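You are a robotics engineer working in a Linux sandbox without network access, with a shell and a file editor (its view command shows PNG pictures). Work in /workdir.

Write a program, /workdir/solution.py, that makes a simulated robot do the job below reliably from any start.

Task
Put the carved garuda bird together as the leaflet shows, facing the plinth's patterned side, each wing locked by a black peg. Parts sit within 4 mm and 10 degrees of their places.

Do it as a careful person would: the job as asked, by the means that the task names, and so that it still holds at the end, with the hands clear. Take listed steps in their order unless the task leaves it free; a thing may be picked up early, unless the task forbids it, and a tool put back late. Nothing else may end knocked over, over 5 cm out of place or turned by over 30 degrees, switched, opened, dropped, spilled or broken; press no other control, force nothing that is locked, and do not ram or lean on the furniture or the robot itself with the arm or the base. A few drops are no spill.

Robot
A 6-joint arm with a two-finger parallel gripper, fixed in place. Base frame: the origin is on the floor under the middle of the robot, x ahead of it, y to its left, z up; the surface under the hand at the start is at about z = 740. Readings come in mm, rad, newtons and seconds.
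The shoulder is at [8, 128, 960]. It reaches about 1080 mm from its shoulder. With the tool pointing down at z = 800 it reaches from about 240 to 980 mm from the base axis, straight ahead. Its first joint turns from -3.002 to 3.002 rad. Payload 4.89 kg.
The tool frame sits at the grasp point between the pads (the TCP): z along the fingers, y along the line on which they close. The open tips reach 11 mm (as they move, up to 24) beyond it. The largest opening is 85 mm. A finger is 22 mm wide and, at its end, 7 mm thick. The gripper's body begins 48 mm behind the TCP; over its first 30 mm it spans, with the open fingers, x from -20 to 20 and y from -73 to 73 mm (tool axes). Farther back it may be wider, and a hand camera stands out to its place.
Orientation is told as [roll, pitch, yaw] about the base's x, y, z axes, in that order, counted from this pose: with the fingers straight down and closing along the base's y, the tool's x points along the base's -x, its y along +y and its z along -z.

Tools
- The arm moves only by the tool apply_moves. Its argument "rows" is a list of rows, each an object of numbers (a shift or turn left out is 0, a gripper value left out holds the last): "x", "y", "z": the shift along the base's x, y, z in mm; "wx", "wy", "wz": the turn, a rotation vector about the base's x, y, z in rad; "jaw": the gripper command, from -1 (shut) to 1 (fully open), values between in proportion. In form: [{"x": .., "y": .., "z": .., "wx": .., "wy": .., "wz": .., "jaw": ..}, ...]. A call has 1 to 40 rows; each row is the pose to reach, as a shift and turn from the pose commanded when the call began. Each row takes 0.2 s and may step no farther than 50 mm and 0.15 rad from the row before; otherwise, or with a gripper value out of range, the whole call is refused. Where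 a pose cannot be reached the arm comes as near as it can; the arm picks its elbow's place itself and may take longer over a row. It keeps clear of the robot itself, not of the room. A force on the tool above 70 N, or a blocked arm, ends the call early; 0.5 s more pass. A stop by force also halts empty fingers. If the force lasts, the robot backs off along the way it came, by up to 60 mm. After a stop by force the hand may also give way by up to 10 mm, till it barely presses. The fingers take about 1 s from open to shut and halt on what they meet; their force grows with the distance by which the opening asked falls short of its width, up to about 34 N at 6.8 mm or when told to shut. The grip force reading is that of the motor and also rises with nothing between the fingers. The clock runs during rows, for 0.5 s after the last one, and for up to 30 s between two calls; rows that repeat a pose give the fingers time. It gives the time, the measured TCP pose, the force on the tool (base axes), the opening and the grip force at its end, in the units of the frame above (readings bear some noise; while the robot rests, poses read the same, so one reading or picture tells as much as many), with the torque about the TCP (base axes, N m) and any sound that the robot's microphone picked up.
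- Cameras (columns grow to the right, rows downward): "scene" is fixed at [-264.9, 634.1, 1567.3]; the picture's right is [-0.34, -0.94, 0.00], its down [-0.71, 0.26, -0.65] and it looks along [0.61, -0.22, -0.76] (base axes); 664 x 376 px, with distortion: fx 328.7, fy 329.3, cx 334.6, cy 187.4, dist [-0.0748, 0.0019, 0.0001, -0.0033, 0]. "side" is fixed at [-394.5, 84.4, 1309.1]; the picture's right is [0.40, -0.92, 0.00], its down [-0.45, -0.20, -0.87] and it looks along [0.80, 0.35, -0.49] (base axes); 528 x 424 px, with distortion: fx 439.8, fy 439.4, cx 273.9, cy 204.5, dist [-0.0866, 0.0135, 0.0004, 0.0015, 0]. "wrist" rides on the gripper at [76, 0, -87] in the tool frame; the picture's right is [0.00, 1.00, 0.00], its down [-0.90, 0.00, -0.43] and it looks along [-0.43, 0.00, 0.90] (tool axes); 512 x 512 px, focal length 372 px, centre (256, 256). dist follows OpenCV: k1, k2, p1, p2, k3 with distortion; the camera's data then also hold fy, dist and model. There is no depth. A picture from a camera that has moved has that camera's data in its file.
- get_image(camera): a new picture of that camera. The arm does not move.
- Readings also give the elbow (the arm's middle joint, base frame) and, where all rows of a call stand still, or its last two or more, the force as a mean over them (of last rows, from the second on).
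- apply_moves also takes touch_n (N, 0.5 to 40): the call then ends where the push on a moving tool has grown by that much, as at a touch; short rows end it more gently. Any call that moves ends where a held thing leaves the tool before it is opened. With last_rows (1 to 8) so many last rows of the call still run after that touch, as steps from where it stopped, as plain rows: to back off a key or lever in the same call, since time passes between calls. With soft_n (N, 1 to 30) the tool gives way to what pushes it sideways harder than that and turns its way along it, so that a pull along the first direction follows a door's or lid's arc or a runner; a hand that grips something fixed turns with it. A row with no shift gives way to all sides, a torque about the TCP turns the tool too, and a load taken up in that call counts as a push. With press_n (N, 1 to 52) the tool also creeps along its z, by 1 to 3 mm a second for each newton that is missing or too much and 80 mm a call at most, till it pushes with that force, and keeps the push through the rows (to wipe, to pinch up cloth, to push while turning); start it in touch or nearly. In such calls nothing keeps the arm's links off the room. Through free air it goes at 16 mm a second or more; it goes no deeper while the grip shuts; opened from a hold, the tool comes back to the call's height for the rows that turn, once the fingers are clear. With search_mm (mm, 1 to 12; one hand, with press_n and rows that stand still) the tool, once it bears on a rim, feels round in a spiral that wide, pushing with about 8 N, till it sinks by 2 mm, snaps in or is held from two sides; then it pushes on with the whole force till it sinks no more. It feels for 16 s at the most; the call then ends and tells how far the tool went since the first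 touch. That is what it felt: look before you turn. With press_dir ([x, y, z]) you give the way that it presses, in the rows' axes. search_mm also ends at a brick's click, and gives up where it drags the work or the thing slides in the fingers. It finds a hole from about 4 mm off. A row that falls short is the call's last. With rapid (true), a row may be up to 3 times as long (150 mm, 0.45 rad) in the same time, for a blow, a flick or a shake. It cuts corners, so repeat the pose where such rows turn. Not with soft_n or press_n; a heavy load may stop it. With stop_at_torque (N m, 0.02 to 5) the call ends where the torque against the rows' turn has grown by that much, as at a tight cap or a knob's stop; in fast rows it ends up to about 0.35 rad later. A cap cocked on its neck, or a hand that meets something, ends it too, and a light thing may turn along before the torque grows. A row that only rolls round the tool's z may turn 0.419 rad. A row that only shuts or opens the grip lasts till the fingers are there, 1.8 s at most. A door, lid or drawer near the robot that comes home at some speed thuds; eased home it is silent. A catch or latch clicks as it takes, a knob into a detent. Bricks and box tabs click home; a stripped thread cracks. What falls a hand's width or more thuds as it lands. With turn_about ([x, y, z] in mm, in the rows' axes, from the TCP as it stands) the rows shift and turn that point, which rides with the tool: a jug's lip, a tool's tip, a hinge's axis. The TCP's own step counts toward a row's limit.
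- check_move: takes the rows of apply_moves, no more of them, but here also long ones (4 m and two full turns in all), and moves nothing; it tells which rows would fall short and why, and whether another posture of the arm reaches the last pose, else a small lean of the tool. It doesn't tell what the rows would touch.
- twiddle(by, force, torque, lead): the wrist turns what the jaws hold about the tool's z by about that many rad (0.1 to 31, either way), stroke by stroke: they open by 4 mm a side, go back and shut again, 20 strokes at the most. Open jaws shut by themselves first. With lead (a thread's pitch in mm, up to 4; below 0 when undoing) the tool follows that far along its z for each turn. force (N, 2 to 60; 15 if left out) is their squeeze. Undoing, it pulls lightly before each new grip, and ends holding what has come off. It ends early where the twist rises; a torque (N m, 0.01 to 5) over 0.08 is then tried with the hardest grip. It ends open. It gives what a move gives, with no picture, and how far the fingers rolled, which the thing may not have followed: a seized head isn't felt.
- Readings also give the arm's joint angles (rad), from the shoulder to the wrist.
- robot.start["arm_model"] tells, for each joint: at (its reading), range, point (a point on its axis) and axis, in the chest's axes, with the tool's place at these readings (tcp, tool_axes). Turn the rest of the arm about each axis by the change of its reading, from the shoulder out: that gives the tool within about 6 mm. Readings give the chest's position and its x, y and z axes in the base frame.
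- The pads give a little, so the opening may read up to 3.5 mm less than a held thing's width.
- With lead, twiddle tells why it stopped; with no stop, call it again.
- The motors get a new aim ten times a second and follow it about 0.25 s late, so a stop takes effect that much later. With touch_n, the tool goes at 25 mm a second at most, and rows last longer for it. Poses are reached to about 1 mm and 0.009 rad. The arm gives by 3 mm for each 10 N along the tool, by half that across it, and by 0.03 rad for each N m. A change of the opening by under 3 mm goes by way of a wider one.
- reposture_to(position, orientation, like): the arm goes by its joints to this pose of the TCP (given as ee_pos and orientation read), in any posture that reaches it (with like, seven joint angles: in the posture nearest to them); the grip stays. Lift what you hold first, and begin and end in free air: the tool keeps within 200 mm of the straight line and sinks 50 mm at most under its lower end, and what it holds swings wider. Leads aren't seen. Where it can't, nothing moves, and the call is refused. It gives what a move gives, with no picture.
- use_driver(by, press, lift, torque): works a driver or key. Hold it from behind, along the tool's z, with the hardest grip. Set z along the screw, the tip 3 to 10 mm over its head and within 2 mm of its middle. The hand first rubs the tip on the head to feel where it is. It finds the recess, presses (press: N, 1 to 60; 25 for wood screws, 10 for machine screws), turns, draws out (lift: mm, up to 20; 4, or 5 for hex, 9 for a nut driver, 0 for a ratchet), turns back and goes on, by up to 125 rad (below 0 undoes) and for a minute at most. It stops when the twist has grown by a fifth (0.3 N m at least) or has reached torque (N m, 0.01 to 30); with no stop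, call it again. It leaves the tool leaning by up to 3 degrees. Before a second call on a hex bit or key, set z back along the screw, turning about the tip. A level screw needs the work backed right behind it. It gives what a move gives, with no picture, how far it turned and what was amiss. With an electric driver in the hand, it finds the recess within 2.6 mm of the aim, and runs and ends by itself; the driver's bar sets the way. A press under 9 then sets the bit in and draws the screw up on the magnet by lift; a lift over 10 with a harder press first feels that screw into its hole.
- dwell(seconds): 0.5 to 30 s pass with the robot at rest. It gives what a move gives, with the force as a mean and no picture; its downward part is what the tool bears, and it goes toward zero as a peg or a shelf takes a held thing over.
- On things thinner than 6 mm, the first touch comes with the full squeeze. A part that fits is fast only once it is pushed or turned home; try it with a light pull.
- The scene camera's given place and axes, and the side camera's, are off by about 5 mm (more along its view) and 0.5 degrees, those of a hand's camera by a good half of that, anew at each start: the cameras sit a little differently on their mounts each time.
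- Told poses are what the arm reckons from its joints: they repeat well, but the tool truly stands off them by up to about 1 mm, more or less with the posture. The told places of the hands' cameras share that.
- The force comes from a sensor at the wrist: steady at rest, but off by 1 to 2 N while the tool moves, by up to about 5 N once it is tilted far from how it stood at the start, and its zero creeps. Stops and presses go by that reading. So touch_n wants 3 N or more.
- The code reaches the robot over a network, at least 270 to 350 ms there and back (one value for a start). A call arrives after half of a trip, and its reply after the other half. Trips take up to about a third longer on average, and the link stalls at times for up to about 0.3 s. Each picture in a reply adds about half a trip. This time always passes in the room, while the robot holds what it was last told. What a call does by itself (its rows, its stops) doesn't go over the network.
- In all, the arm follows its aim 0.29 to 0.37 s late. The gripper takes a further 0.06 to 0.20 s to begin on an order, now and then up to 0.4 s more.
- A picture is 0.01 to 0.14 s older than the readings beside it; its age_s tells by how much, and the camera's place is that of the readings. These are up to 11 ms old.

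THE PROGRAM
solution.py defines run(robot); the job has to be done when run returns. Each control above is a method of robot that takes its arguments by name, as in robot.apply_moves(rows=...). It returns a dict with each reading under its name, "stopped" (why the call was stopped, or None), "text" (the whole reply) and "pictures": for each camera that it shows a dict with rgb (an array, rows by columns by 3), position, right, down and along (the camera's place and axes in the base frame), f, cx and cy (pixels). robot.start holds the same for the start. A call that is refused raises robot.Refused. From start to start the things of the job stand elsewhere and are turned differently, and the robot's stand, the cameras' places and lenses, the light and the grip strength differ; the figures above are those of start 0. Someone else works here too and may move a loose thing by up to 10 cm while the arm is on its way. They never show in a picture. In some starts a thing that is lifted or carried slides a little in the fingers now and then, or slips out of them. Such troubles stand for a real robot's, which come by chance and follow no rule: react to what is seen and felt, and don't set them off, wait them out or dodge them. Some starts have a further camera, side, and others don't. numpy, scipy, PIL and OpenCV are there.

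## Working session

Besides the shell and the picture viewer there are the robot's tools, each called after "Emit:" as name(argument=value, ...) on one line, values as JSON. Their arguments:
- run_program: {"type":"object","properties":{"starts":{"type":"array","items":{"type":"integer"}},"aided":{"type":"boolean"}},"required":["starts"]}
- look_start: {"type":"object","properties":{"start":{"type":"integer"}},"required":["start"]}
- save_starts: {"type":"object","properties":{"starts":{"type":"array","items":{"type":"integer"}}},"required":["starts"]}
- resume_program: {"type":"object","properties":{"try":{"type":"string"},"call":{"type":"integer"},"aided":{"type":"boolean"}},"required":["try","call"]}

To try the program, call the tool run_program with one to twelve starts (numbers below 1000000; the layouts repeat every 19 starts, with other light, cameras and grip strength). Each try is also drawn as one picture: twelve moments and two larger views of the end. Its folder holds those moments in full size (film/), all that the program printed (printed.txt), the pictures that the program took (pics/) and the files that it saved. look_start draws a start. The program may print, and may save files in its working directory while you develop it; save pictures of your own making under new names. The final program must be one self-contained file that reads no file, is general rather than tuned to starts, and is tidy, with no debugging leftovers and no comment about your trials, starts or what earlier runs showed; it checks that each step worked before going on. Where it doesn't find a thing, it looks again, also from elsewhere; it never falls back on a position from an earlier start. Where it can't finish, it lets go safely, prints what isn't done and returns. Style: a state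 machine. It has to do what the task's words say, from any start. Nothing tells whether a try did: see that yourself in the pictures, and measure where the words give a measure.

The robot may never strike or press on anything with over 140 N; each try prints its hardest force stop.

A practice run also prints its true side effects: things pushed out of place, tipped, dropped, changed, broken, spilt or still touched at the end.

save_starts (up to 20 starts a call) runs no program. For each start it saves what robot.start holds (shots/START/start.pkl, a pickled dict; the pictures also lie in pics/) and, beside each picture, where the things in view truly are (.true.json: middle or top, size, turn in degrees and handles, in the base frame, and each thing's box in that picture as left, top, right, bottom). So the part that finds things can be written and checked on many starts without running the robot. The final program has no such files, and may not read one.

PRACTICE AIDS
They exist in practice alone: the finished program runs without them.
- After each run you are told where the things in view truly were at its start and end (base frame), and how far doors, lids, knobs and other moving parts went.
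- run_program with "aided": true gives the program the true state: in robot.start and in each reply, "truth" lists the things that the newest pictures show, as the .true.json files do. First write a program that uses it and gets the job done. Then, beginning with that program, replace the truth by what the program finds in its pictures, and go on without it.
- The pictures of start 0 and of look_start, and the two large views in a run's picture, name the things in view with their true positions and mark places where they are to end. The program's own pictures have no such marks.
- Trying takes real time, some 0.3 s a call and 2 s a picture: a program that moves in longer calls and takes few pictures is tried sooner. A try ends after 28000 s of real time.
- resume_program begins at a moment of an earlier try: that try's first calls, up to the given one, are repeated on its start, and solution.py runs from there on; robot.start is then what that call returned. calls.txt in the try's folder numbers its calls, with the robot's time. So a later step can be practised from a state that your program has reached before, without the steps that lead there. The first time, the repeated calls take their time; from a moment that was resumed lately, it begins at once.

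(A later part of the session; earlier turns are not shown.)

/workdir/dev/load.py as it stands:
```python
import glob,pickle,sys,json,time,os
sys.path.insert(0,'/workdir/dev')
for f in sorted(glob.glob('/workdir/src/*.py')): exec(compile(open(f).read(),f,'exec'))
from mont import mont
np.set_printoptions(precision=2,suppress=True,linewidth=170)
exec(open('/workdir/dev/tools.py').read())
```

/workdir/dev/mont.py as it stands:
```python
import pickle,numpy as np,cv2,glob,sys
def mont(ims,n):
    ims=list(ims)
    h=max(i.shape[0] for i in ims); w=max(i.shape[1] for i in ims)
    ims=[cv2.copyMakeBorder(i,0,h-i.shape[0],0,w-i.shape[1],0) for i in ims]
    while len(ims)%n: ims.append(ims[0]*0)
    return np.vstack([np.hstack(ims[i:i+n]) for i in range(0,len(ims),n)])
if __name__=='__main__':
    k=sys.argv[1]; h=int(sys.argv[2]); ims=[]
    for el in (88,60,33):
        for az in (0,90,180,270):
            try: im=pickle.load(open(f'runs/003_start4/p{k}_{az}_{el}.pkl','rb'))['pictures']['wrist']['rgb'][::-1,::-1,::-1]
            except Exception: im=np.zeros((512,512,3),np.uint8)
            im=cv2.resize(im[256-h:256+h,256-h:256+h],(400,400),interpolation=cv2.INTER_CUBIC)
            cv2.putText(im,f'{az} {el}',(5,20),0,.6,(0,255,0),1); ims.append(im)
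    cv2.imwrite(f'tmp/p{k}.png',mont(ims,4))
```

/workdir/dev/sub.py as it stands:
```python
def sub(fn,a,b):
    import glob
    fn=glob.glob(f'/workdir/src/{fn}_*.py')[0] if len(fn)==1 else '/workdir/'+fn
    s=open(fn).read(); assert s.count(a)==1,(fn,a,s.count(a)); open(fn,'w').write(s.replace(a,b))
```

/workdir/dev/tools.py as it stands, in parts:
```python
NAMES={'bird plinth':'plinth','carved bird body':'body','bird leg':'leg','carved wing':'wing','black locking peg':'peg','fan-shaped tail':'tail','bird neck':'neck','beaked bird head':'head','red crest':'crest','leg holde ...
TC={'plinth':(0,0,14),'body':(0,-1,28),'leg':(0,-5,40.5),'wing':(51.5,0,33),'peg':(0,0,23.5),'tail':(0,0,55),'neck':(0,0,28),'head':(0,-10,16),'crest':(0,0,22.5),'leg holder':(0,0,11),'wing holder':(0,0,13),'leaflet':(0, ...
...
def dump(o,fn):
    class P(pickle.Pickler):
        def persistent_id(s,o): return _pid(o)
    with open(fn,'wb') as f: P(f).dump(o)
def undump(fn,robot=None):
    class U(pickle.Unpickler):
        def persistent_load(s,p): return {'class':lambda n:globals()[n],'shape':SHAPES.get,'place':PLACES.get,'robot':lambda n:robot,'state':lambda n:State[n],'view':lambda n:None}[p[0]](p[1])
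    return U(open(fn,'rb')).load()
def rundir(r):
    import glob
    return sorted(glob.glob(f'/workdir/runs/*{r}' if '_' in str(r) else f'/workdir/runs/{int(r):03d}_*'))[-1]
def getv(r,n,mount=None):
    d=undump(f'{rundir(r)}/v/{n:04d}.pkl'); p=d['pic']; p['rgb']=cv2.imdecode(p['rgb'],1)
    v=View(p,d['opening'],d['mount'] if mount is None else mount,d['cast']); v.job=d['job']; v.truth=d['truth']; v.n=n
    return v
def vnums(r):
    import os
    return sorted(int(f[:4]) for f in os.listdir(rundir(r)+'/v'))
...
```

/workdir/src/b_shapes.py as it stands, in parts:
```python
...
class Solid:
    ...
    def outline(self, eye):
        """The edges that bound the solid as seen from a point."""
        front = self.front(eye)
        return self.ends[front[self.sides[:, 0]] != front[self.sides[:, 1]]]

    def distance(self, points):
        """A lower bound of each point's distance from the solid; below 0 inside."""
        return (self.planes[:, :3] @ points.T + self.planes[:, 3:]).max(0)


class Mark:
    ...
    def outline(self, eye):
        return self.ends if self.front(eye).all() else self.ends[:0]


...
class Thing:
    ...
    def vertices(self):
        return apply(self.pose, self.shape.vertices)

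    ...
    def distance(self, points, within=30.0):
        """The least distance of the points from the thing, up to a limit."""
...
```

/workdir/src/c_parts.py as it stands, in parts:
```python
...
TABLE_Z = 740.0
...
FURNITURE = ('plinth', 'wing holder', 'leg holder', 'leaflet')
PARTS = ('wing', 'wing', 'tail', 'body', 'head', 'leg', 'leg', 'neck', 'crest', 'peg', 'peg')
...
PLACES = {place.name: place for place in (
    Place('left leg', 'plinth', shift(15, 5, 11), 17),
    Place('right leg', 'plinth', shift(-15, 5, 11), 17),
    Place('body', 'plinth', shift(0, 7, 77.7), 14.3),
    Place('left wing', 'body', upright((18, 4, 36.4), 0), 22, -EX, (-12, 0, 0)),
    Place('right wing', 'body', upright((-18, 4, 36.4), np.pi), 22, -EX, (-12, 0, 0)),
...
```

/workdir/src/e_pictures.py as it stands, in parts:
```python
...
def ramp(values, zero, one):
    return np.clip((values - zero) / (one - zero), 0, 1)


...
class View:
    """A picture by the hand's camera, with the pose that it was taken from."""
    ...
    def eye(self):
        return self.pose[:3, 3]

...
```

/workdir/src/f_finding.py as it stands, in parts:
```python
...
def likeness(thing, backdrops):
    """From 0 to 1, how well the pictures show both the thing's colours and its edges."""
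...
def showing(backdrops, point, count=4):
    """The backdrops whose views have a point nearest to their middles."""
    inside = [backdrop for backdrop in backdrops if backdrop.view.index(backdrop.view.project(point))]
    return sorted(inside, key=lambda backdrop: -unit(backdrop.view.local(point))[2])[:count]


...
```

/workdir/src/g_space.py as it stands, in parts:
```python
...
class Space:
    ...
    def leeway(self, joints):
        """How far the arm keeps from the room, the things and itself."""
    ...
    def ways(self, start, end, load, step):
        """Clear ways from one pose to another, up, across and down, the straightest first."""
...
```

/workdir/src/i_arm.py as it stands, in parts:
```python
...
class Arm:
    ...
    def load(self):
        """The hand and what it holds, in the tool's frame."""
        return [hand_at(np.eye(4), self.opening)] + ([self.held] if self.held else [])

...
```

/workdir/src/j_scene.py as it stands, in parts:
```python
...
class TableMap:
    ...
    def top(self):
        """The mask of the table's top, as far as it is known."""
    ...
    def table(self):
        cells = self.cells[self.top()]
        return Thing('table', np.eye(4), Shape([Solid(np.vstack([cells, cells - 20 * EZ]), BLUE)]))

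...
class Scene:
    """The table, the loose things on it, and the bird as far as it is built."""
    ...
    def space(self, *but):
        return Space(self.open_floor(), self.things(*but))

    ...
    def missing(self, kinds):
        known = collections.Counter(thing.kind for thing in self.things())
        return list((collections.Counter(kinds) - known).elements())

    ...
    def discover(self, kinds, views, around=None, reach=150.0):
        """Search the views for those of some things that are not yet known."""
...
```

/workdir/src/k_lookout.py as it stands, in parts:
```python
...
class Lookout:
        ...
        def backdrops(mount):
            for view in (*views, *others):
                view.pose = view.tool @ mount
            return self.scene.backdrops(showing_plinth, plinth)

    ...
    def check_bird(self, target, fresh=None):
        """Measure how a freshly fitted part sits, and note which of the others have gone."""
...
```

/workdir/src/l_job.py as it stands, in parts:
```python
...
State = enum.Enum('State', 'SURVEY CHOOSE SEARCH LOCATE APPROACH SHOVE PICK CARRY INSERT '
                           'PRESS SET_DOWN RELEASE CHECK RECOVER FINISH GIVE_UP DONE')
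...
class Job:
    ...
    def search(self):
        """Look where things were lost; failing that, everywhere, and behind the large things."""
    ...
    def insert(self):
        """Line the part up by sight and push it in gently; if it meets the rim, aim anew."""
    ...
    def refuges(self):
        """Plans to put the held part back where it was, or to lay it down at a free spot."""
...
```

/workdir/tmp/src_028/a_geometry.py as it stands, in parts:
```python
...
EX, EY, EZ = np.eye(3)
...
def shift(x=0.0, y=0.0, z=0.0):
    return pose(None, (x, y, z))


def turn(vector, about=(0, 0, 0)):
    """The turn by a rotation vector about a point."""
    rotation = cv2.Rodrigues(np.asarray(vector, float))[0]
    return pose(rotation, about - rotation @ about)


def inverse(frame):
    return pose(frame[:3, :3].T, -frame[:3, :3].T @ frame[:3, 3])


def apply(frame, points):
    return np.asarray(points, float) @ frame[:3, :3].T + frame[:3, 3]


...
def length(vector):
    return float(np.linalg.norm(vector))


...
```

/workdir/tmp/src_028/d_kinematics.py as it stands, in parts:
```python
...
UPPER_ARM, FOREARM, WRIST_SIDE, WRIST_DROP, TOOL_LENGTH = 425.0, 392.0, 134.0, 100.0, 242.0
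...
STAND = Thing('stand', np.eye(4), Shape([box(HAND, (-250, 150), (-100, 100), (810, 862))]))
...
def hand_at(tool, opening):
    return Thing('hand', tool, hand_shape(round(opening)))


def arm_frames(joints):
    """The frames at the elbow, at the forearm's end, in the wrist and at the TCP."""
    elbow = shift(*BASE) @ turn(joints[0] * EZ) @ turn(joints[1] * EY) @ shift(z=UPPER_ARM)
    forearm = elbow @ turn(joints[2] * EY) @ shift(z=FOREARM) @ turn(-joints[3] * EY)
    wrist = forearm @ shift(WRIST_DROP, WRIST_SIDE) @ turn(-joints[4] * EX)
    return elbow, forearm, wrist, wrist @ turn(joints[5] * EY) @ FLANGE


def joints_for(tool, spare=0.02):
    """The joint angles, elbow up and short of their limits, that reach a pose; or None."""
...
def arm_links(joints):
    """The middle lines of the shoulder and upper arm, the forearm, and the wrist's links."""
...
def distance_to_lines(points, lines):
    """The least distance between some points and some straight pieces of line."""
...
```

View /workdir/tmp/r.png

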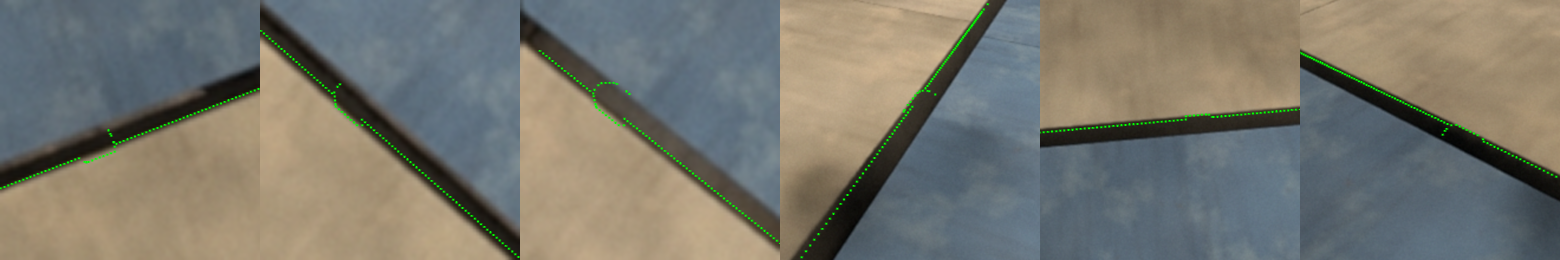

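```bash
cd /workdir && python3 - <<'P'
import sys; sys.path.insert(0,'dev')
from sub import sub
sub('f','''    return np.sqrt(sum(suits) / (len(suits) + 5) * sum(found) / (len(found) + 3))
''','''    above_top = ramp(points[:, 2].min(), TABLE_Z - 8, TABLE_Z - 3)
    return above_top * np.sqrt(sum(suits) / (len(suits) + 5) * sum(found) / (len(found) + 3))
''')
sub('j','''    def places(self, around=None, reach=150.0, spacing=6.0):
''','''    def to_edge(self, spots):
        edges = ConvexHull(self.table.vertices[:, :2]).equations
        return -(spots[:, :2] @ edges[:, :2].T + edges[:, 2]).max(1)

    def places(self, around=None, reach=150.0, spacing=6.0):
''')
sub('j','''[TABLE_Z - 10]), -1).reshape(-1, 3)''','''[TABLE_Z]), -1).reshape(-1, 3)''')
sub('j','''        return points[top.distance(points) < 0] + 10 * EZ
''','''        return points[self.to_edge(points) > 15]
''')
sub('j','''        spots, edges = spots[:, :2], ConvexHull(self.table.vertices[:, :2]).equations
''','''        spots, margin = spots[:, :2], self.to_edge(spots)
''')
sub('j','''        margin = -(spots @ edges[:, :2].T + edges[:, 2]).max(1)
''','')
P
cat > dev/mk29.py <<'P'
# cache the survey of every run folder: surv/RUN.pkl
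exec(open('/workdir/dev/load.py').read())
os.makedirs('/workdir/surv',exist_ok=True)
for d in sorted(glob.glob('/workdir/runs/*')):
    r=os.path.basename(d); c=sorted(glob.glob(d+'/s/*_CHOOSE.pkl'))
    if not c or os.path.exists(f'/workdir/surv/{r}.pkl') or not os.path.exists(d+'/s/0000_SURVEY.pkl'): continue
    n0=int(os.path.basename(c[0])[:4]); j=undump(c[0])['job']; V=[]; T=[]
    for n in vnums(r):
        if n>n0: break
        x=undump(f'{d}/v/{n:04d}.pkl'); V.append((x['pic'],x['opening'],x['cast']))
        for t in x['truth'] or []:
            if t['name'] in NAMES and not any(t['name']==u['name'] and length(np.array(t['centre'])-u['centre'])<5 for u in T): T.append(t)
    dump(dict(V=V,T=T,mount=j.arm.mount,table=j.scene.table,plinth=j.scene.bird['plinth']),f'/workdir/surv/{r}.pkl')
P
cat > dev/t29.py <<'P'
exec(open('/workdir/dev/load.py').read())
cv2.setNumThreads(1)
for f in sys.argv[1:]:
    d=undump(f); V=[]
    for p,w,c in d['V']: p['rgb']=cv2.imdecode(p['rgb'],1); V.append(View(p,w,d['mount'],c))
    s=Scene(np.eye(4)); s.table=d['table']; s.bird['plinth']=d['plinth']; t0=time.process_time()
    s.discover(FURNITURE+PARTS,V[:-5]); m1=s.missing(FURNITURE+PARTS); s.discover(FURNITURE+PARTS,V); out=[]
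    for t in s.loose:
        c=apply(t.pose,TC[t.kind]); e=min([length(c-u['centre']) for u in d['T'] if NAMES[u['name']]==t.kind] or [0]); l=likeness(t,showing(s.backdrops(V[:-5],t),t.centre))
        if e>4 or t.kind=='peg' or l<.62: out.append(f'{t.kind} e{e:.0f} l{l:.2f}')
    print(os.path.basename(f),f'{time.process_time()-t0:.0f}s','missing',m1,s.missing(FURNITURE+PARTS),out,flush=True)
P
python3 dev/mk29.py; du -sh surv; ls surv/*.pkl | xargs -P2 -n4 python3 dev/t29.py
```

```text
79M	surv
032_start51.pkl 34s missing [] [] ['leg e7 l0.65', 'crest e6 l0.76', 'peg e1 l0.85', 'peg e2 l0.82']
031_start40.pkl 34s missing [] [] ['peg e2 l0.82', 'peg e2 l0.78']
032_start52.pkl 33s missing [] [] ['leg e11 l0.76', 'crest e5 l0.79', 'peg e2 l0.85', 'peg e3 l0.84']
031_start41.pkl 35s missing [] [] ['peg e2 l0.86', 'peg e2 l0.85']
031_start48.pkl 29s missing [] [] ['peg e3 l0.82', 'peg e2 l0.76']
032_start54.pkl 33s missing [] [] ['crest e6 l0.76', 'peg e2 l0.84', 'peg e2 l0.73']
032_start55.pkl 31s missing [] [] ['crest e7 l0.61', 'peg e2 l0.78', 'peg e3 l0.79']
031_start49.pkl 35s missing [] [] ['peg e1 l0.81', 'peg e0 l0.80']
032_start56.pkl 34s missing [] [] ['peg e2 l0.74', 'peg e2 l0.73']
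032_start65.pkl 36s missing [] [] ['leg e11 l0.59', 'crest e6 l0.69', 'peg e2 l0.80', 'peg e1 l0.55']
032_start59.pkl 29s missing [] [] ['peg e2 l0.81', 'peg e3 l0.81']
032_start60.pkl 31s missing [] [] ['peg e2 l0.87', 'peg e2 l0.87']
032_start63.pkl 35s missing [] [] ['leg e10 l0.63', 'peg e2 l0.76', 'peg e2 l0.63']
```

```bash
cd /workdir && W=190 dev/lg 032_start55 222 304 "^==|SEATED|^[A-Z_]+:|sight|plinth|held|Error" | cut -c1-170
```

```text
 best 0.83 [track_bird 1] plinth [370.9 445.6 754. ] yaw -9.3 tilt 0.0 | err [ 0.9 -0.4 -0. ] tyaw -9 ttilt 0
 SEATED right wing like 0.85 gap 0.82 beside 0.85 ang 3.8 wing [302.1 469.4 884. ] yaw 169.6 tilt 3.8 | err [ 1.1 -0.6 -1. ] tyaw 170 ttilt 3
== CHOOSE wing #224 clock 440.8 cpu 59 real 391
== LOCATE peg #224 clock 440.8 cpu 59 real 391
== APPROACH peg #233 clock 458.7 cpu 60 real 403
== PICK peg #236 clock 471.2 cpu 62 real 411
== CARRY peg #240 clock 477.0 cpu 62 real 418
== INSERT peg #244 clock 492.9 cpu 62 real 432
 held 0.80 0.3s peg [355.3 460.1 922.3] yaw 20.8 tilt 0.6 | err [0.3 0.1 0.3] tyaw 99 ttilt 0
 best 0.80 [track_bird 1] plinth [370.5 445.8 754. ] yaw -9.2 tilt 0.0 | err [ 0.5 -0.2 -0. ] tyaw -9 ttilt 0
 sight 0.6s out 24.8 gap 56.8 tipoff [-0.39 -0.15 56.79] ang 0.6 inhand [-0.3 -0. -0.1] [0. 0.6 0. ]
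 plinth [370.5 445.8 754. ] yaw -9.2 tilt 0.0 | err [ 0.5 -0.2 -0. ] tyaw -9 ttilt 0
 held 0.82 0.3s peg [355.6 460. 903.4] yaw 20.3 tilt 0.1 | err [0.6 0. 0.4] tyaw 98 ttilt 1
 best 0.82 [track_bird 1] plinth [370.5 445.8 754. ] yaw -9.3 tilt 0.0 | err [ 0.5 -0.2 -0. ] tyaw -9 ttilt 0
 sight 0.6s out 6.1 gap 38.1 tipoff [-0.47 0.08 38.1 ] ang 0.1 inhand [-0.3 -0. -0.1] [-0. 0.6 0. ]
 plinth [370.5 445.8 754. ] yaw -9.3 tilt 0.0 | err [ 0.5 -0.2 -0. ] tyaw -9 ttilt 0
 held 1.00 0.1s peg [355.9 460.5 874.9] yaw 20.8 tilt 0.1 | err [ 0.9 -0.5 0.9] tyaw 99 ttilt 1
 best 0.83 [track_bird 1] plinth [370.5 445.8 754. ] yaw -9.2 tilt 0.0 | err [ 0.5 -0.2 -0. ] tyaw -9 ttilt 0
 sight 0.5s out -22.3 gap 9.7 tipoff [-0.6 0.62 9.73] ang 0.1 inhand [-0.3 -0. -0.1] [-0. 0.6 0. ]
 plinth [370.5 445.8 754. ] yaw -9.2 tilt 0.0 | err [ 0.5 -0.2 -0. ] tyaw -9 ttilt 0
== PRESS peg #249 clock 500.9 cpu 64 real 443
== RELEASE peg #249 clock 500.9 cpu 64 real 443
== CHECK peg #251 clock 506.2 cpu 64 real 446
 best 0.84 [track_bird 1] plinth [370.9 445.7 754. ] yaw -9.2 tilt 0.0 | err [ 0.9 -0.3 -0. ] tyaw -9 ttilt 0
 SEATED right peg like 0.71 gap 0.84 beside 0.02 ang 0.6 peg [355.5 460.5 866. ] yaw -10.0 tilt 0.5 | err [ 0.5 -0.5 1. ] tyaw 100 ttilt 0
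== CHOOSE peg #258 clock 516.0 cpu 67 real 457
== LOCATE peg #258 clock 516.0 cpu 67 real 457
== APPROACH peg #267 clock 533.3 cpu 67 real 468
== PICK peg #270 clock 549.6 cpu 76 real 492
== CARRY peg #274 clock 555.2 cpu 76 real 496
== SET_DOWN peg #277 clock 561.6 cpu 77 real 499
 held 0.97 0.1s peg [-80.2 649.9 769.5] yaw -44.8 tilt 83.8 | err [ 0.8 -0.1 -0.5] tyaw -87 ttilt 84
== RELEASE peg #280 clock 567.9 cpu 77 real 504
== LOCATE peg #282 clock 572.3 cpu 77 real 506
== APPROACH peg #292 clock 587.3 cpu 77 real 515
== PICK peg #295 clock 597.8 cpu 80 real 525
== CARRY peg #299 clock 603.4 cpu 80 real 532
== INSERT peg #302 clock 615.7 cpu 81 real 542
 held 0.82 0.3s peg [391.1 454.4 921.9] yaw 140.2 tilt 0.3 | err [ 0.1 -0.6 -0.1] tyaw 154 ttilt 2
 best 0.18 [track_bird 1] plinth [370.8 445.2 754. ] yaw -3.7 tilt 0.0 | err [-88.2 3.2 -0. ] tyaw -2 ttilt 0
INSERT: the bird is not where it was
== RECOVER peg #303 clock 615.7 cpu 81 real 544
== CARRY peg #304 clock 618.2 cpu 81 real 545
```

```bash
cd /workdir && cat > dev/tr.py <<'P'
exec(open('/workdir/dev/load.py').read())
# tr.py RUN lo hi regex: changes in the truth
import re
r=sys.argv[1]; last={}
for n in vnums(r):
    if not int(sys.argv[2])<=n<=int(sys.argv[3]): continue
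    T=undump(f'{rundir(r)}/v/{n:04d}.pkl')['truth'] or []; out=[]
    for t in T:
        k=NAMES.get(t['name'])
        if k and re.search(sys.argv[4],k):
            c=np.array(t['centre'])
            if not any(length(c-o)<2.5 for o in last.get(k,[])): last.setdefault(k,[]).append(c); out.append(f"{k} {c.astype(int)} y{t['yaw']:.0f} t{t['tilt']}")
    if out: print(n,'; '.join(out))
P
python3 dev/tr.py 032_start55 255 490 "plinth|body|wing$|leg$|peg" | cut -c1-260; W=190 dev/lg 032_start55 258 304 "^==|move|check" | cut -c1-150
```

```text
255 plinth [370 446 754] y-9 t0; body [372 454 846] y-10 t0; leg [385 444 791] y-9 t0; wing [445 444 885] y-10 t3; peg [355 461 865] y100 t0; leg [356 449 791] y-9 t0; wing [301 471 885] y170 t3; peg [-44 474 745] y-62 t83
278 peg [-81 650 770] y-87 t84
286 peg [-81 650 745] y-76 t83
296 plinth [432 435 754] y-6 t0; body [415 443 852] y15 t22; leg [442 438 802] y-4 t10; wing [466 459 915] y13 t19; peg [390 441 864] y123 t22; leg [413 436 792] y-4 t7; wing [334 426 861] y-165 t25
299 plinth [446 442 786] y-2 t23; body [392 450 872] y15 t42; leg [438 443 833] y-2 t31; wing [418 467 948] y14 t40; peg [365 450 873] y114 t42; leg [414 441 814] y-2 t30; wing [312 439 851] y-164 t46
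303 plinth [459 442 754] y-2 t0; body [460 450 846] y2 t1; leg [474 442 792] y-3 t1; wing [533 460 884] y5 t3; peg [441 454 866] y58 t1; leg [444 442 791] y-3 t0; wing [386 454 885] y179 t3; peg [391 455 922] y154 t2
363 wing [532 457 885] y4 t3
395 body [450 452 849] y2 t12; wing [514 463 902] y5 t9; peg [428 456 865] y59 t12; wing [370 456 871] y-180 t16; peg [389 455 903] y-36 t2
397 body [444 454 852] y5 t19; leg [471 443 793] y-2 t6; wing [500 469 911] y7 t16; peg [420 458 864] y61 t19; leg [441 443 792] y-2 t7; wing [361 457 863] y-178 t23; peg [387 456 894] y-36 t8
399 body [448 454 851] y7 t15; wing [510 474 903] y10 t13; peg [425 458 865] y63 t15
401 body [437 463 852] y16 t29; wing [485 496 912] y17 t26; peg [411 467 861] y67 t29; leg [439 445 793] y-2 t10; wing [354 460 855] y-166 t32; peg [382 458 884] y-39 t39
403 body [448 464 852] y16 t19; wing [507 499 899] y18 t17; peg [425 467 866] y69 t19; wing [368 458 874] y-166 t21; peg [381 458 906] y-38 t40
405 body [444 463 851] y35 t18; wing [489 514 900] y37 t16; wing [370 432 873] y-147 t20; peg [387 456 872] y-36 t13
411 body [444 466 850] y36 t18; wing [489 519 895] y38 t17; peg [422 461 865] y89 t18; wing [371 434 875] y-146 t19; peg [339 419 745] y176 t83
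483 body [441 467 850] y37 t18; wing [485 522 895] y39 t17; peg [419 462 865] y91 t18
== CHOOSE peg #258 clock 516.0 cpu 67 real 457
== LOCATE peg #258 clock 516.0 cpu 67 real 457
 #260 move 14 [-389.8 46.3 -161.7] j9.0 tNone -> [-24.4, 462.4, 803.3] F[0.5, 0.4, -0.6] w84.7 
 #263 move 15 [-20. 10.8 4. ] j9.0 tNone -> [-44.4, 473.7, 806.8] F[0.8, 0.3, -0.3] w84.7 
 #266 move 19 [ 0.7 -21.8 -3.9] j9.0 tNone -> [-43.8, 451.6, 803.3] F[0.2, -0.1, -0.5] w84.7 
== APPROACH peg #267 clock 533.3 cpu 67 real 468
 #269 move 1 [0. 0. 0.] j-0.6 tNone -> [-43.7, 451.6, 803.3] F[0.2, -0.2, -0.7] w16.5 
 #270 move 15 [18.3 19. 9.5] j9.0 tNone -> [-25.3, 470.6, 812.7] F[0.2, 0.1, 0.0] w16.5 
== PICK peg #270 clock 549.6 cpu 76 real 492
 #272 move 12 [ -6.4 1.1 -44.7] j9.0 t6 -> [-31.8, 472.1, 767.7] F[0.2, 0.7, 0.2] w16.5 
 #273 move 1 [0. 0. 0.] j-1.0 tNone -> [-31.8, 471.9, 767.8] F[0.7, 0.7, -0.3] w12.1 
== CARRY peg #274 clock 555.2 cpu 76 real 496
 #275 move 6 [ 0. 0. 25.] j9.0 tNone -> [-31.5, 471.4, 792.5] F[0.5, 0.3, -0.2] w12.1 
 #277 move 11 [-37. 175. -0.6] j9.0 tNone -> [-68.9, 646.5, 792.1] F[0.6, 0.2, -0.3] w12.1 
== SET_DOWN peg #277 clock 561.6 cpu 77 real 499
 #279 move 3 [ 0.1 0. -8.8] j9.0 t6 -> [-68.9, 646.7, 783.3] F[1.1, 0.7, -0.5] w12.1 
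 #280 move 17 [ 0. 0. -20.] j9.0 t3 -> [-68.7, 646.8, 767.4] F[0.0, 1.0, 0.6] w12.1 row 16: TOUCH
== RELEASE peg #280 clock 567.9 cpu 77 real 504
 #281 move 1 [0. 0. 0.] j-0.3 tNone -> [-68.6, 646.8, 767.4] F[0.3, 0.8, 0.3] w28.4 
 #282 move 9 [ 7.6 0.1 44.3] j9.0 tNone -> [-60.8, 646.5, 811.4] F[0.6, 0.1, -0.3] w28.4 
== LOCATE peg #282 clock 572.3 cpu 77 real 506
 #284 move 19 [-35. -12.3 -9.8] j9.0 tNone -> [-96.3, 634.9, 802.1] F[-0.1, -0.7, 0.9] w28.4 
 #285 move 1 [0. 0. 0.] j1.0 tNone -> [-96.4, 634.8, 802.0] F[-0.4, -0.4, 1.1] w85.1 
 #288 move 10 [16.7 15.3 4. ] j9.0 tNone -> [-79.4, 650.2, 806.1] F[-0.5, -0.2, 0.5] w85.1 
 #291 move 11 [-6.7 21.3 -4.2] j9.0 tNone -> [-85.7, 671.1, 801.8] F[0.2, -0.6, 0.3] w85.1 
== APPROACH peg #292 clock 587.3 cpu 77 real 515
 #294 move 1 [0. 0. 0.] j-0.2 tNone -> [-85.9, 671.0, 801.8] F[0.3, -0.4, 0.4] w36.1 
 #295 move 20 [ 62.3 -46.2 -8.6] j9.0 tNone -> [-23.7, 624.6, 793.3] F[0.4, 1.2, -1.5] w36.1 the forearm leant on something, up to 13 N:
== PICK peg #295 clock 597.8 cpu 80 real 525
 #297 move 12 [-32.8 14.4 -27.4] j9.0 t6 -> [-56.9, 638.8, 766.3] F[1.1, 0.5, -1.0] w36.1 the forearm leant on something, up to 25 N:
 #298 move 1 [0. 0. 0.] j-1.0 tNone -> [-57.2, 638.7, 766.6] F[1.0, 0.9, -1.4] w12.3 the forearm leant on something, up to 8 N:
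== CARRY peg #299 clock 603.4 cpu 80 real 532
 #300 move 6 [ 0. 0. 25.] j9.0 tNone -> [-56.2, 638.9, 790.8] F[1.2, 0.8, -1.9] w12.3 the forearm leant on something, up to 5 N:
 #302 move 38 [ 464.6 -189.8 159.6] j9.0 tNone -> [407.7, 449.7, 950.2] F[0.6, 0.5, -0.3] w12.3 
== INSERT peg #302 clock 615.7 cpu 81 real 542
== RECOVER peg #303 clock 615.7 cpu 81 real 544
 #304 move 2 [ 0.2 -0.1 0.1] j9.0 tNone -> [407.7, 449.7, 950.3] F[1.1, 0.5, -0.5] w12.3 
== CARRY peg #304 clock 618.2 cpu 81 real 545
```

```bash
cd /workdir && cat src/d_kinematics.py; grep -h "leant" runs/*/log.txt | cut -c1-20,100-260 | head; ls runs/032_start55/film; sed -n '293,298p' runs/032_start55/calls.txt | cut -c1-200
```

```text
# ----------------------------------------------------------------------------
# The robot's own build.
# ----------------------------------------------------------------------------

BASE = np.array([60.0, 0.0, 960.0])
UPPER_ARM, FOREARM, WRIST_SIDE, WRIST_DROP, TOOL_LENGTH = 425.0, 392.0, 134.0, 100.0, 242.0
JOINT_LOW = np.array([-2.92, -1.62, 0.23, -1.12, 0.33, -3.04])
JOINT_HIGH = np.array([2.92, 1.92, 2.74, 4.72, 2.82, 3.04])
# By the first joint's angle: how far the upper arm can lean back before it meets the stand.
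LEAST_LIFT = ((0, 0.5, 0.75, 1.0, 1.5, 2.0, 2.9), (-0.72, -0.52, -0.32, -0.25, -0.17, 0.02, 0.48))
FLANGE = pose([[-1, 0, 0], [0, 0, 1], [0, 1, 0]], (0, TOOL_LENGTH, 0))
DOWN = pose(np.diag([-1.0, 1.0, -1.0]))
CAMERA_MOUNT = shift(76.25, 0, -86.85) @ turn(-0.445 * EY) @ turn(90 * DEG * EZ)
WIDE_OPEN = 85
EASY_REACH = 560.0
STAND = Thing('stand', np.eye(4), Shape([box(HAND, (-250, 150), (-100, 100), (810, 862))]))


def finger_tip(opening):
    """How far the finger tips reach beyond the TCP."""
    return np.sqrt(57.15 ** 2 - (opening / 2 - 4.9) ** 2) - 32.5


@functools.cache
def hand_shape(opening):
    """The gripper and its camera in the tool's frame."""
    pad, tip = opening / 2, finger_tip(opening)
    links = [(22, [(pad, tip), (pad + 7, tip), (pad + 7, tip - 38), (pad, tip - 38)]),
             (15, [(pad + 6, tip - 5), (pad + 11, tip - 5), (pad + 13, tip - 11),
                   (pad + 13, tip - 44), (pad + 6, tip - 44)]),
             (27, [(pad + 3, tip - 41), (pad + 29, tip - 44), (pad + 32, tip - 50), (pad + 3, tip - 54)]),
             (39, [(pad + 2, tip - 52), (pad + 13, tip - 50), (20, -80), (7, -77)]),
             (27, [(pad + 31, tip - 47), (pad + 19, tip - 52), (30, -83),
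                   (61 + pad / 5, -58 - pad * 0.68)])]
    fingers = [prism(HAND, width, side) for width, outline in links
               for side in (outline, mirrored(outline))]
    housing = apply(CAMERA_MOUNT, np.vstack([rectangle(44, 44, -2), rectangle(44, 44, -36)]))
    return Shape([*fingers, block(HAND, (40, 76, -50), (40, 76, -78)),
                  turned(HAND, (40, -72), (46, -150), (46, -230)),
                  box(HAND, (-60, 0), (-20, 20), (-190, -100)),
                  Solid(np.vstack([housing, rectangle(10, 24, -145, 35)]), HAND)])


def hand_at(tool, opening):
    return Thing('hand', tool, hand_shape(round(opening)))


def arm_frames(joints):
    """The frames at the elbow, at the forearm's end, in the wrist and at the TCP."""
    elbow = shift(*BASE) @ turn(joints[0] * EZ) @ turn(joints[1] * EY) @ shift(z=UPPER_ARM)
    forearm = elbow @ turn(joints[2] * EY) @ shift(z=FOREARM) @ turn(-joints[3] * EY)
    wrist = forearm @ shift(WRIST_DROP, WRIST_SIDE) @ turn(-joints[4] * EX)
    return elbow, forearm, wrist, wrist @ turn(joints[5] * EY) @ FLANGE


def joints_for(tool, spare=0.02):
    """The joint angles, elbow up and short of their limits, that reach a pose; or None."""
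    wrist = tool[:3, 3] - TOOL_LENGTH * tool[:3, 2] - BASE
    radius = length(wrist[:2])
    if radius < WRIST_SIDE + 50:
        return None
    pan = np.arctan2(wrist[1], wrist[0]) - np.arcsin(WRIST_SIDE / radius)
    back = turn(-pan * EZ)
    wrist, axis = apply(back, wrist), apply(back, tool[:3, 2])
    bend, pitch = np.arccos(np.clip(axis[1], -1, 1)), np.arctan2(-axis[0], -axis[2])
    x, z = wrist[0] - WRIST_DROP * np.cos(pitch), wrist[2] + WRIST_DROP * np.sin(pitch)
    cosine = (x * x + z * z - UPPER_ARM ** 2 - FOREARM ** 2) / (2 * UPPER_ARM * FOREARM)
    if abs(cosine) > 1:
        return None
    elbow = np.arccos(cosine)
    lift = np.arctan2(x, z) - np.arctan2(FOREARM * np.sin(elbow), UPPER_ARM + FOREARM * cosine)
    if lift - spare < np.interp(pan, *LEAST_LIFT):
        return None
    rest = turn(bend * EX) @ turn(-pitch * EY) @ back @ tool @ inverse(FLANGE)
    joints = np.array([pan, lift, elbow, lift + elbow - pitch, bend,
                       np.arctan2(rest[0, 2], rest[0, 0])])
    return joints if np.minimum(joints - JOINT_LOW, JOINT_HIGH - joints).min() > spare else None


def arm_links(joints):
    """The middle lines of the shoulder and upper arm, the forearm, and the wrist's links."""
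    elbow, forearm, wrist, _ = arm_frames(joints)
    shoulder = apply(elbow, [(0, 0, -UPPER_ARM), (0, 150, -UPPER_ARM), (0, 138, 0)])
    return np.array([(BASE - 100 * EZ, BASE), shoulder[:2], shoulder[1:],
                     (elbow[:3, 3], forearm[:3, 3]),
                     apply(forearm, [(0, -20, 0), (0, WRIST_SIDE, 0)]),
                     apply(forearm, [(-25, WRIST_SIDE, 0), (WRIST_DROP, WRIST_SIDE, 0)]),
                     apply(wrist, [(0, -25, 0), (0, 30, 0)])])


def distance_to_lines(points, lines):
    """The least distance between some points and some straight pieces of line."""
    least = np.inf
    for start, end in lines:
        span, offsets = end - start, points - start
        shares = np.clip(offsets @ span / (span @ span), 0, 1)
        least = ((offsets - shares[:, None] * span) ** 2).sum(1).min(initial=least)
    return np.sqrt(least)
    #295 move 20 [ 6he forearm leant on something, up to 13 N:
    #297 move 12 [-3forearm leant on something, up to 25 N:
    #298 move 1 [0. m leant on something, up to 8 N:
    #300 move 6 [ 0.arm leant on something, up to 5 N:
00_0s.png
01_40s.png
02_63s.png
03_131s.png
04_174s.png
05_251s.png
06_313s.png
07_434s.png
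08_543s.png
09_748s.png
10_879s.png
11_1010s.png
293 590.8 s check_move
294 592.8 s apply_moves
295 597.8 s apply_moves
296 598.0 s get_image
297 601.6 s apply_moves
298 603.4 s apply_moves
```

```bash
cd /workdir && cat > dev/t30.py <<'P'
exec(open('/workdir/dev/load.py').read())
r='032_start55'
for n in (292,296,299):
    v=getv(r,n); j=v.job; q=joints_for(v.tool,0); rd=j.arm.reading
    print(n,'model',q,'true',rd['joint angles'],'elbow',rd['elbow'],arm_frames(q)[0][:3,3],'chest',rd['chest position'])
    L=arm_links(q); sp=j.scene.space()
    print('  leeway',sp.leeway(q),[round(distance_to_lines(sp.sparse,L[k:k+1])) for k in range(7)],[round(distance_to_lines(sp.fine,L[k:k+1])) for k in range(7)]); print('  ',np.round(L[2:]).tolist())
print({k:v for k,v in rd.items() if k not in('pictures','truth')})
P
python3 dev/t30.py
```

```text
292 model [1.62 0.91 1.08 1.53 1.67 2.95] true [1.621, 0.911, 0.0, 1.075, 1.531, 1.665, 2.953] elbow [36.0, 335.0, 1221.1] [  43.02  335.42 1220.44] chest [0.1, 0.1, 960.1]
  leeway 35.925284144378224 [4, 98, 98, 261, 243, 298, 268] [422, 451, 465, 296, 308, 297, 267]
   [[[-90.0, -8.0, 960.0], [-95.0, 328.0, 1220.0]], [[43.0, 335.0, 1220.0], [25.0, 693.0, 1062.0]], [[45.0, 694.0, 1062.0], [-109.0, 687.0, 1062.0]], [[-108.0, 664.0, 1073.0], [-113.0, 776.0, 1018.0]], [[-116.0, 787.0, 1040.0], [-110.0, 763.0, 991.0]]]
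296 model [1.16 0.68 2.01 2.69 0.64 1.57] true [1.157, 0.679, 0.0, 2.011, 2.691, 0.644, 1.569] elbow [161.2, 246.9, 1291.0] [ 167.01  243.91 1291.18] chest [0.0, -0.0, 960.1]
  leeway 33.6383140798749 [4, 98, 100, 82, 79, 109, 94] [422, 451, 433, 77, 73, 109, 94]
   [[[-77.0, 60.0, 960.0], [41.0, 299.0, 1291.0]], [[167.0, 244.0, 1291.0], [236.0, 401.0, 939.0]], [[254.0, 393.0, 939.0], [113.0, 455.0, 939.0]], [[103.0, 432.0, 939.0], [154.0, 547.0, 939.0]], [[172.0, 539.0, 954.0], [132.0, 556.0, 921.0]]]
299 model [1.22 0.77 1.97 2.83 0.65 1.68] true [1.223, 0.773, 0.0, 1.972, 2.834, 0.648, 1.679] elbow [154.0, 281.0, 1263.8] [ 160.72  278.72 1264.62] chest [0.0, -0.0, 960.1]
  leeway 19.788498906313265 [4, 98, 99, 66, 65, 134, 126] [422, 451, 415, 63, 63, 133, 125]
   [[[-81.0, 51.0, 960.0], [31.0, 326.0, 1265.0]], [[161.0, 279.0, 1265.0], [212.0, 422.0, 903.0]], [[231.0, 415.0, 903.0], [86.0, 467.0, 903.0]], [[78.0, 444.0, 901.0], [120.0, 561.0, 912.0]], [[138.0, 553.0, 927.0], [98.0, 570.0, 894.0]]]
{'stopped': None, 'text': "clock: 603.4\nee_pos: [-57.2, 638.7, 766.6]\norientation: [0.005, 0.927, -0.407]\nforce: [1.0, 0.9, -1.4]\nmean force: [1.19, 0.75, -1.45]\nwrist_torque: [-0.02, 0.23, 0.09]\nwidth: 12.3\ngrip_force: 23.6\njoint angles: [1.223, 0.773, 0.0, 1.972, 2.834, 0.648, 1.679]\nelbow: [154.0, 281.0, 1263.8]\njoints allow a turn about the tool's z of: [1.396, -4.712]\nthe forearm leant on something, up to 8 N\nchest position: [0.0, -0.0, 960.1]\nchest axes: [[1.0, 0.0, 0.0001], [0.0, 1.0, 0.0001], [-0.0001, -0.0001, 1.0]]", 'clock': 603.4, 'ee_pos': [-57.2, 638.7, 766.6], 'orientation': [0.005, 0.927, -0.407], 'force': [1.0, 0.9, -1.4], 'mean force': [1.19, 0.75, -1.45], 'wrist_torque': [-0.02, 0.23, 0.09], 'width': 12.3, 'grip_force': 23.6, 'joint angles': [1.223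, 0.773, 0.0, 1.972, 2.834, 0.648, 1.679], 'elbow': [154.0, 281.0, 1263.8], "joints allow a turn about the tool's z of": [1.396, -4.712], 'the forearm leant on something, up to 8 N': '', 'chest position': [0.0, -0.0, 960.1], 'chest axes': [[1.0, 0.0, 0.0001], [0.0, 1.0, 0.0001], [-0.0001, -0.0001, 1.0]]}
```

```bash
cd /workdir && cat > dev/t31.py <<'P'
exec(open('/workdir/dev/load.py').read())
# true wing pose from the true middles of the bird's parts
r='032_start55'; j=getv(r,292).job; B=j.scene.bird
A=np.array([apply(B[n].pose,TC[B[n].kind]) for n in ('body','left wing','right peg','right wing')])
for n,P in ((296,[[415,443,852],[466,459,915],[390,441,864],[334,426,861]]),(299,[[392,450,872],[418,467,948],[365,450,873],[312,439,851]])):
    P=np.array(P,float); R,e=Rotation.align_vectors(P-P.mean(0),A-A.mean(0)); W=R.apply(B['right wing'].cloud-A.mean(0))+P.mean(0)
    q=joints_for(getv(r,n).tool,0); F=arm_frames(q)[0]@turn(q[2]*EY)@shift(z=FOREARM); Wl=apply(inverse(F),W); d=np.linalg.norm(Wl-(0,-20,0),axis=1)
    print(n,e,d.min(),Wl[d.argmin()],W[d.argmin()])
ims=[]
for s in (50,1026,1040,52,1079,60):
  st=pickle.load(open(f'/workdir/shots/{s}/start.pkl','rb')); q=np.delete(st['joint angles'],2); F=arm_frames(q)
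  for cam in ('scene','side'):
    p=st['pictures'].get(cam)
    if not p: continue
    def pr(X):
        l=(np.atleast_2d(X)-p['position'])@np.c_[p['right'],p['down'],p['along']]
        return cv2.projectPoints(l,np.zeros(3),np.zeros(3),np.array([[p['f'],0,p['cx']],[0,p['fy'],p['cy']],[0,0,1]]),np.array(p['dist'],float))[0][:,0]
    c=pr(F[1][:3,3])[0]; h,w=p['rgb'].shape[:2]
    if not(30<c[0]<w-30 and 25<c[1]<h-30): continue
    im=cv2.resize(cv2.getRectSubPix(p['rgb'],(200,200),tuple(c)),(400,400),interpolation=cv2.INTER_CUBIC)[:,:,::-1].copy()
    def dots(X,col):
        for u in pr(X): cv2.circle(im,tuple(((u-c)*2+200).astype(int)),1,col,-1)
    for a,b in arm_links(q)[3:]: dots(np.linspace(a,b,30),(0,255,0))
    a=np.linspace(0,6.28,40); dots(apply(F[1],np.c_[40*np.cos(a),-55+0*a,40*np.sin(a)]),(0,0,255)); ims.append(im)
cv2.imwrite('/workdir/tmp/r.png',mont(ims[:4],4))
P
rm -f tmp/r.png; python3 dev/t31.py
```

```text
296 1.769762736929529 59.44933675684851 [ 12.7  -26.62  57.7 ] [266.03 403.35 881.46]
299 2.2384525215312956 58.245503372007725 [  9.97 -29.81  56.54] [244.72 423.45 847.28]
```

View /workdir/tmp/r.png

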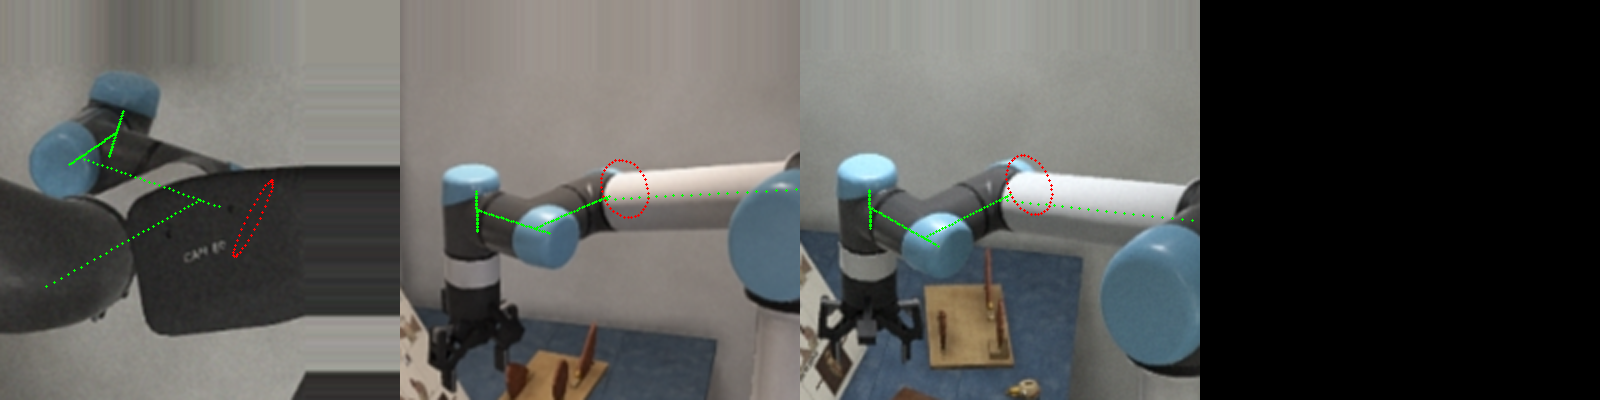

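```bash
cd /workdir && grep -E "\[locate\] peg" runs/032_start63/log.txt | cut -c1-140; python3 - <<'P'
import sys; sys.path.insert(0,'dev')
from sub import sub
sub('d','''apply(forearm, [(0, -20, 0), (0, WRIST_SIDE, 0)]),
                     apply(forearm, [(-25, WRIST_SIDE, 0), (WRIST_DROP, WRIST_SIDE, 0)]),
                     apply(wrist, [(0, -25, 0), (0, 30, 0)])])''','''apply(forearm, [(0, -30, 0), (0, WRIST_SIDE, 0)]),
                     apply(forearm, [(-30, WRIST_SIDE, 0), (WRIST_DROP, WRIST_SIDE, 0)]),
                     apply(wrist, [(0, -30, 0), (0, 30, 0)])])''')
sub('g','''                   wrist[:, 2].min() - TABLE_Z - 45,''','''                   wrist[:, 2].min() - TABLE_Z - 60,''')
sub('g','''                   distance_to_lines(self.sparse, links[3:]) - 45)''','''                   distance_to_lines(self.sparse, links[3:]) - 70)''')
sub('l','''        self.fewest_undone, self.setbacks = len(PLACES), 0

''','''        self.fewest_undone, self.setbacks, self.in_doubt = len(PLACES), 0, False

''')
sub('l','''        return State.CHECK if plan.place else State.LOCATE
''','''        return State.CHECK if plan.place or self.in_doubt else State.LOCATE
''')
sub('l','''        """See whether the part sits in its place."""
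        place, plinth = self.plan.place, self.scene.bird['plinth']
''','''        """See where the bird stands, and whether the part sits in its place."""
        place, plinth = self.plan.place or self.places[0], self.scene.bird['plinth']
''')
sub('l','''        self.lookout.check_bird(np.minimum(target, 160), place.name)
''','''        self.lookout.check_bird(np.minimum(target, 160), place.name)
        self.in_doubt = False
''')
sub('l','''            refuges = self.refuges()
''','''            refuges, self.in_doubt = self.refuges(), True
''')
sub('f','''        telling = (outline.inside != outline.outside) | (thing.kind == 'peg')
''','''        # From close by, a peg's wooden shaft stands out even against wood.
        close_peg = thing.kind == 'peg' and length(view.eye - thing.centre) < 290
        telling = (outline.inside != outline.outside) | close_peg
''')
P
cat > dev/t32.py <<'P'
exec(open('/workdir/dev/load.py').read())
for d in sorted(glob.glob('/workdir/runs/03*')):
    out=[]
    for f in sorted(glob.glob(d+'/s/*.pkl')):
        j=undump(f)['job']
        if not j.scene.table: continue
        q=joints_for(j.arm.tool,0)
        if q is None: continue
        L=arm_links(q); sp=j.scene.space(); a=distance_to_lines(sp.sparse,L[3:]); b=L[4:,:,2].min()-TABLE_Z; st=distance_to_lines(STAND.cloud,L[3:])
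        if a<85 or b<75: out.append(f"{os.path.basename(f)[:-4]} {j.part and j.part.kind} {a:.0f}{'s' if st<=a+1 else ''}/{b:.0f}")
    print(os.path.basename(d),'; '.join(out))
P
python3 dev/t32.py
```

```text
      like 0.80 [locate] peg [181.1 777.3 746.4] yaw -9.2 tilt 90.7 | err [-0.9 -0.7  0.4] tyaw -115 ttilt 90
      like 0.79 [locate] peg [181.  777.4 746.4] yaw 45.0 tilt 90.6 | err [-1.  -0.6  0.4] tyaw -115 ttilt 90
      like 0.81 [locate] peg [ 40.  560.1 745.5] yaw 56.8 tilt 83.1 | err [ 0.  -0.9  0.5] tyaw -67 ttilt 83
      like 0.82 [locate] peg [ 40.1 560.1 745.3] yaw 92.2 tilt 83.4 | err [ 0.1 -0.9  0.3] tyaw -67 ttilt 83
      like 0.74 [locate] peg [239.9 524.7 767.1] yaw 3.2 tilt 0.0 | err [-1.1 -1.3  0.1] tyaw 3 ttilt 0
      like 0.73 [locate] peg [239.9 524.7 767.1] yaw 20.4 tilt 0.0 | err [-1.1 -1.3  0.1] tyaw 3 ttilt 0
      like 0.74 [locate] peg [239.9 524.7 767.1] yaw 3.5 tilt 0.0 | err [-1.1 -1.3  0.1] tyaw 3 ttilt 0
031_start40 
031_start41 
031_start48 
031_start49 0300_LOCATE wing 73/206
032_start50 
032_start51 0334_PICK peg 76/181; 0455_RELEASE neck 79s/168
032_start52 
032_start53 
032_start54 
032_start55 0295_PICK peg 79/181; 0299_CARRY peg 65/154; 0307_SET_DOWN peg 58/180; 0310_RELEASE peg 55/158; 0312_LOCATE peg 72/186; 0340_RELEASE peg 84/221; 0355_PICK peg 78/181; 0359_CARRY peg 60/153; 0367_SET_DOWN peg 63/178; 0370_RELEASE peg 60/153; 0372_LOCATE peg 76/180; 0385_PICK peg 76/181; 0389_CARRY peg 60/154
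032_start56 
032_start59 0312_CARRY peg 73/195
032_start60 
032_start63 
032_start65 
032_start67 
```

```bash
cd /workdir && cat > dev/t33.py <<'P'
exec(open('/workdir/dev/load.py').read())
exec(open('/workdir/tmp/src_028/d_kinematics.py').read())
exec(open('/workdir/src/g_space.py').read().replace('links[3:]) - 70','links[3:]) - 45').replace('TABLE_Z - 60','TABLE_Z - 45'))
r='032_start55'; a=undump(f'/workdir/runs/{r}/s/0292_APPROACH.pkl')['job']; b=undump(f'/workdir/runs/{r}/s/0295_PICK.pkl')['job']
sp=a.scene.space(); way=next(sp.ways(a.arm.aim,b.arm.aim,[hand_at(np.eye(4),36)],45)); print(len(way))
C=np.vstack([t.cloud for t in a.scene.bird.values()])
for T in way:
    q=joints_for(T,0); L=arm_links(q); print(np.round(T[:3,3]),q,np.round(L[4][0]),[round(distance_to_lines(C,L[k:k+1])) for k in range(2,7)])
P
python3 dev/t33.py
```

```text
19
[-80. 667. 801.] [1.58 0.87 1.16 1.61 1.58 2.84] [  71.  676. 1063.] [466, 279, 291, 394, 429]
[-75. 663. 800.] [1.54 0.82 1.24 1.69 1.5  2.72] [  97.  656. 1061.] [467, 260, 262, 366, 402]
[-70. 660. 800.] [1.51 0.78 1.33 1.77 1.41 2.61] [ 121.  633. 1058.] [469, 238, 232, 338, 374]
[-65. 656. 799.] [1.47 0.75 1.42 1.86 1.33 2.49] [ 144.  609. 1053.] [470, 212, 202, 310, 346]
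[-59. 652. 798.] [1.43 0.71 1.5  1.95 1.24 2.37] [ 165.  583. 1045.] [470, 183, 172, 282, 317]
[-57. 650. 798.] [1.41 0.7  1.54 2.   1.2  2.32] [ 175.  569. 1041.] [470, 168, 156, 268, 302]
[-54. 648. 797.] [1.39 0.69 1.58 2.04 1.16 2.26] [ 184.  556. 1036.] [470, 153, 142, 255, 287]
[-52. 646. 797.] [1.37 0.67 1.63 2.09 1.12 2.2 ] [ 193.  542. 1030.] [469, 138, 127, 242, 272]
[-49. 644. 797.] [1.35 0.67 1.67 2.14 1.07 2.14] [ 201.  528. 1024.] [468, 123, 113, 228, 256]
[-46. 642. 796.] [1.33 0.66 1.71 2.19 1.03 2.08] [ 209.  514. 1018.] [467, 110, 100, 216, 239]
[-44. 640. 796.] [1.31 0.65 1.74 2.24 0.99 2.02] [ 216.  500. 1011.] [465, 96, 87, 203, 222]
[-41. 638. 796.] [1.29 0.64 1.78 2.29 0.95 1.97] [ 222.  486. 1004.] [463, 85, 77, 190, 205]
[-39. 636. 795.] [1.27 0.64 1.82 2.34 0.9  1.91] [229. 473. 996.] [460, 74, 67, 177, 188]
[-36. 635. 795.] [1.25 0.64 1.85 2.4  0.86 1.85] [234. 459. 987.] [458, 65, 61, 165, 172]
[-33. 633. 794.] [1.23 0.64 1.89 2.45 0.82 1.79] [239. 446. 979.] [454, 59, 58, 153, 155]
[-31. 631. 794.] [1.21 0.65 1.92 2.51 0.78 1.74] [244. 432. 969.] [450, 58, 58, 141, 139]
[-28. 629. 794.] [1.19 0.66 1.95 2.56 0.73 1.68] [248. 419. 960.] [445, 60, 60, 130, 124]
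[-26. 627. 793.] [1.18 0.67 1.98 2.63 0.69 1.62] [251. 406. 950.] [439, 67, 65, 119, 109]
[-23. 625. 793.] [1.16 0.68 2.01 2.68 0.65 1.57] [255. 394. 939.] [433, 76, 72, 109, 94]
```

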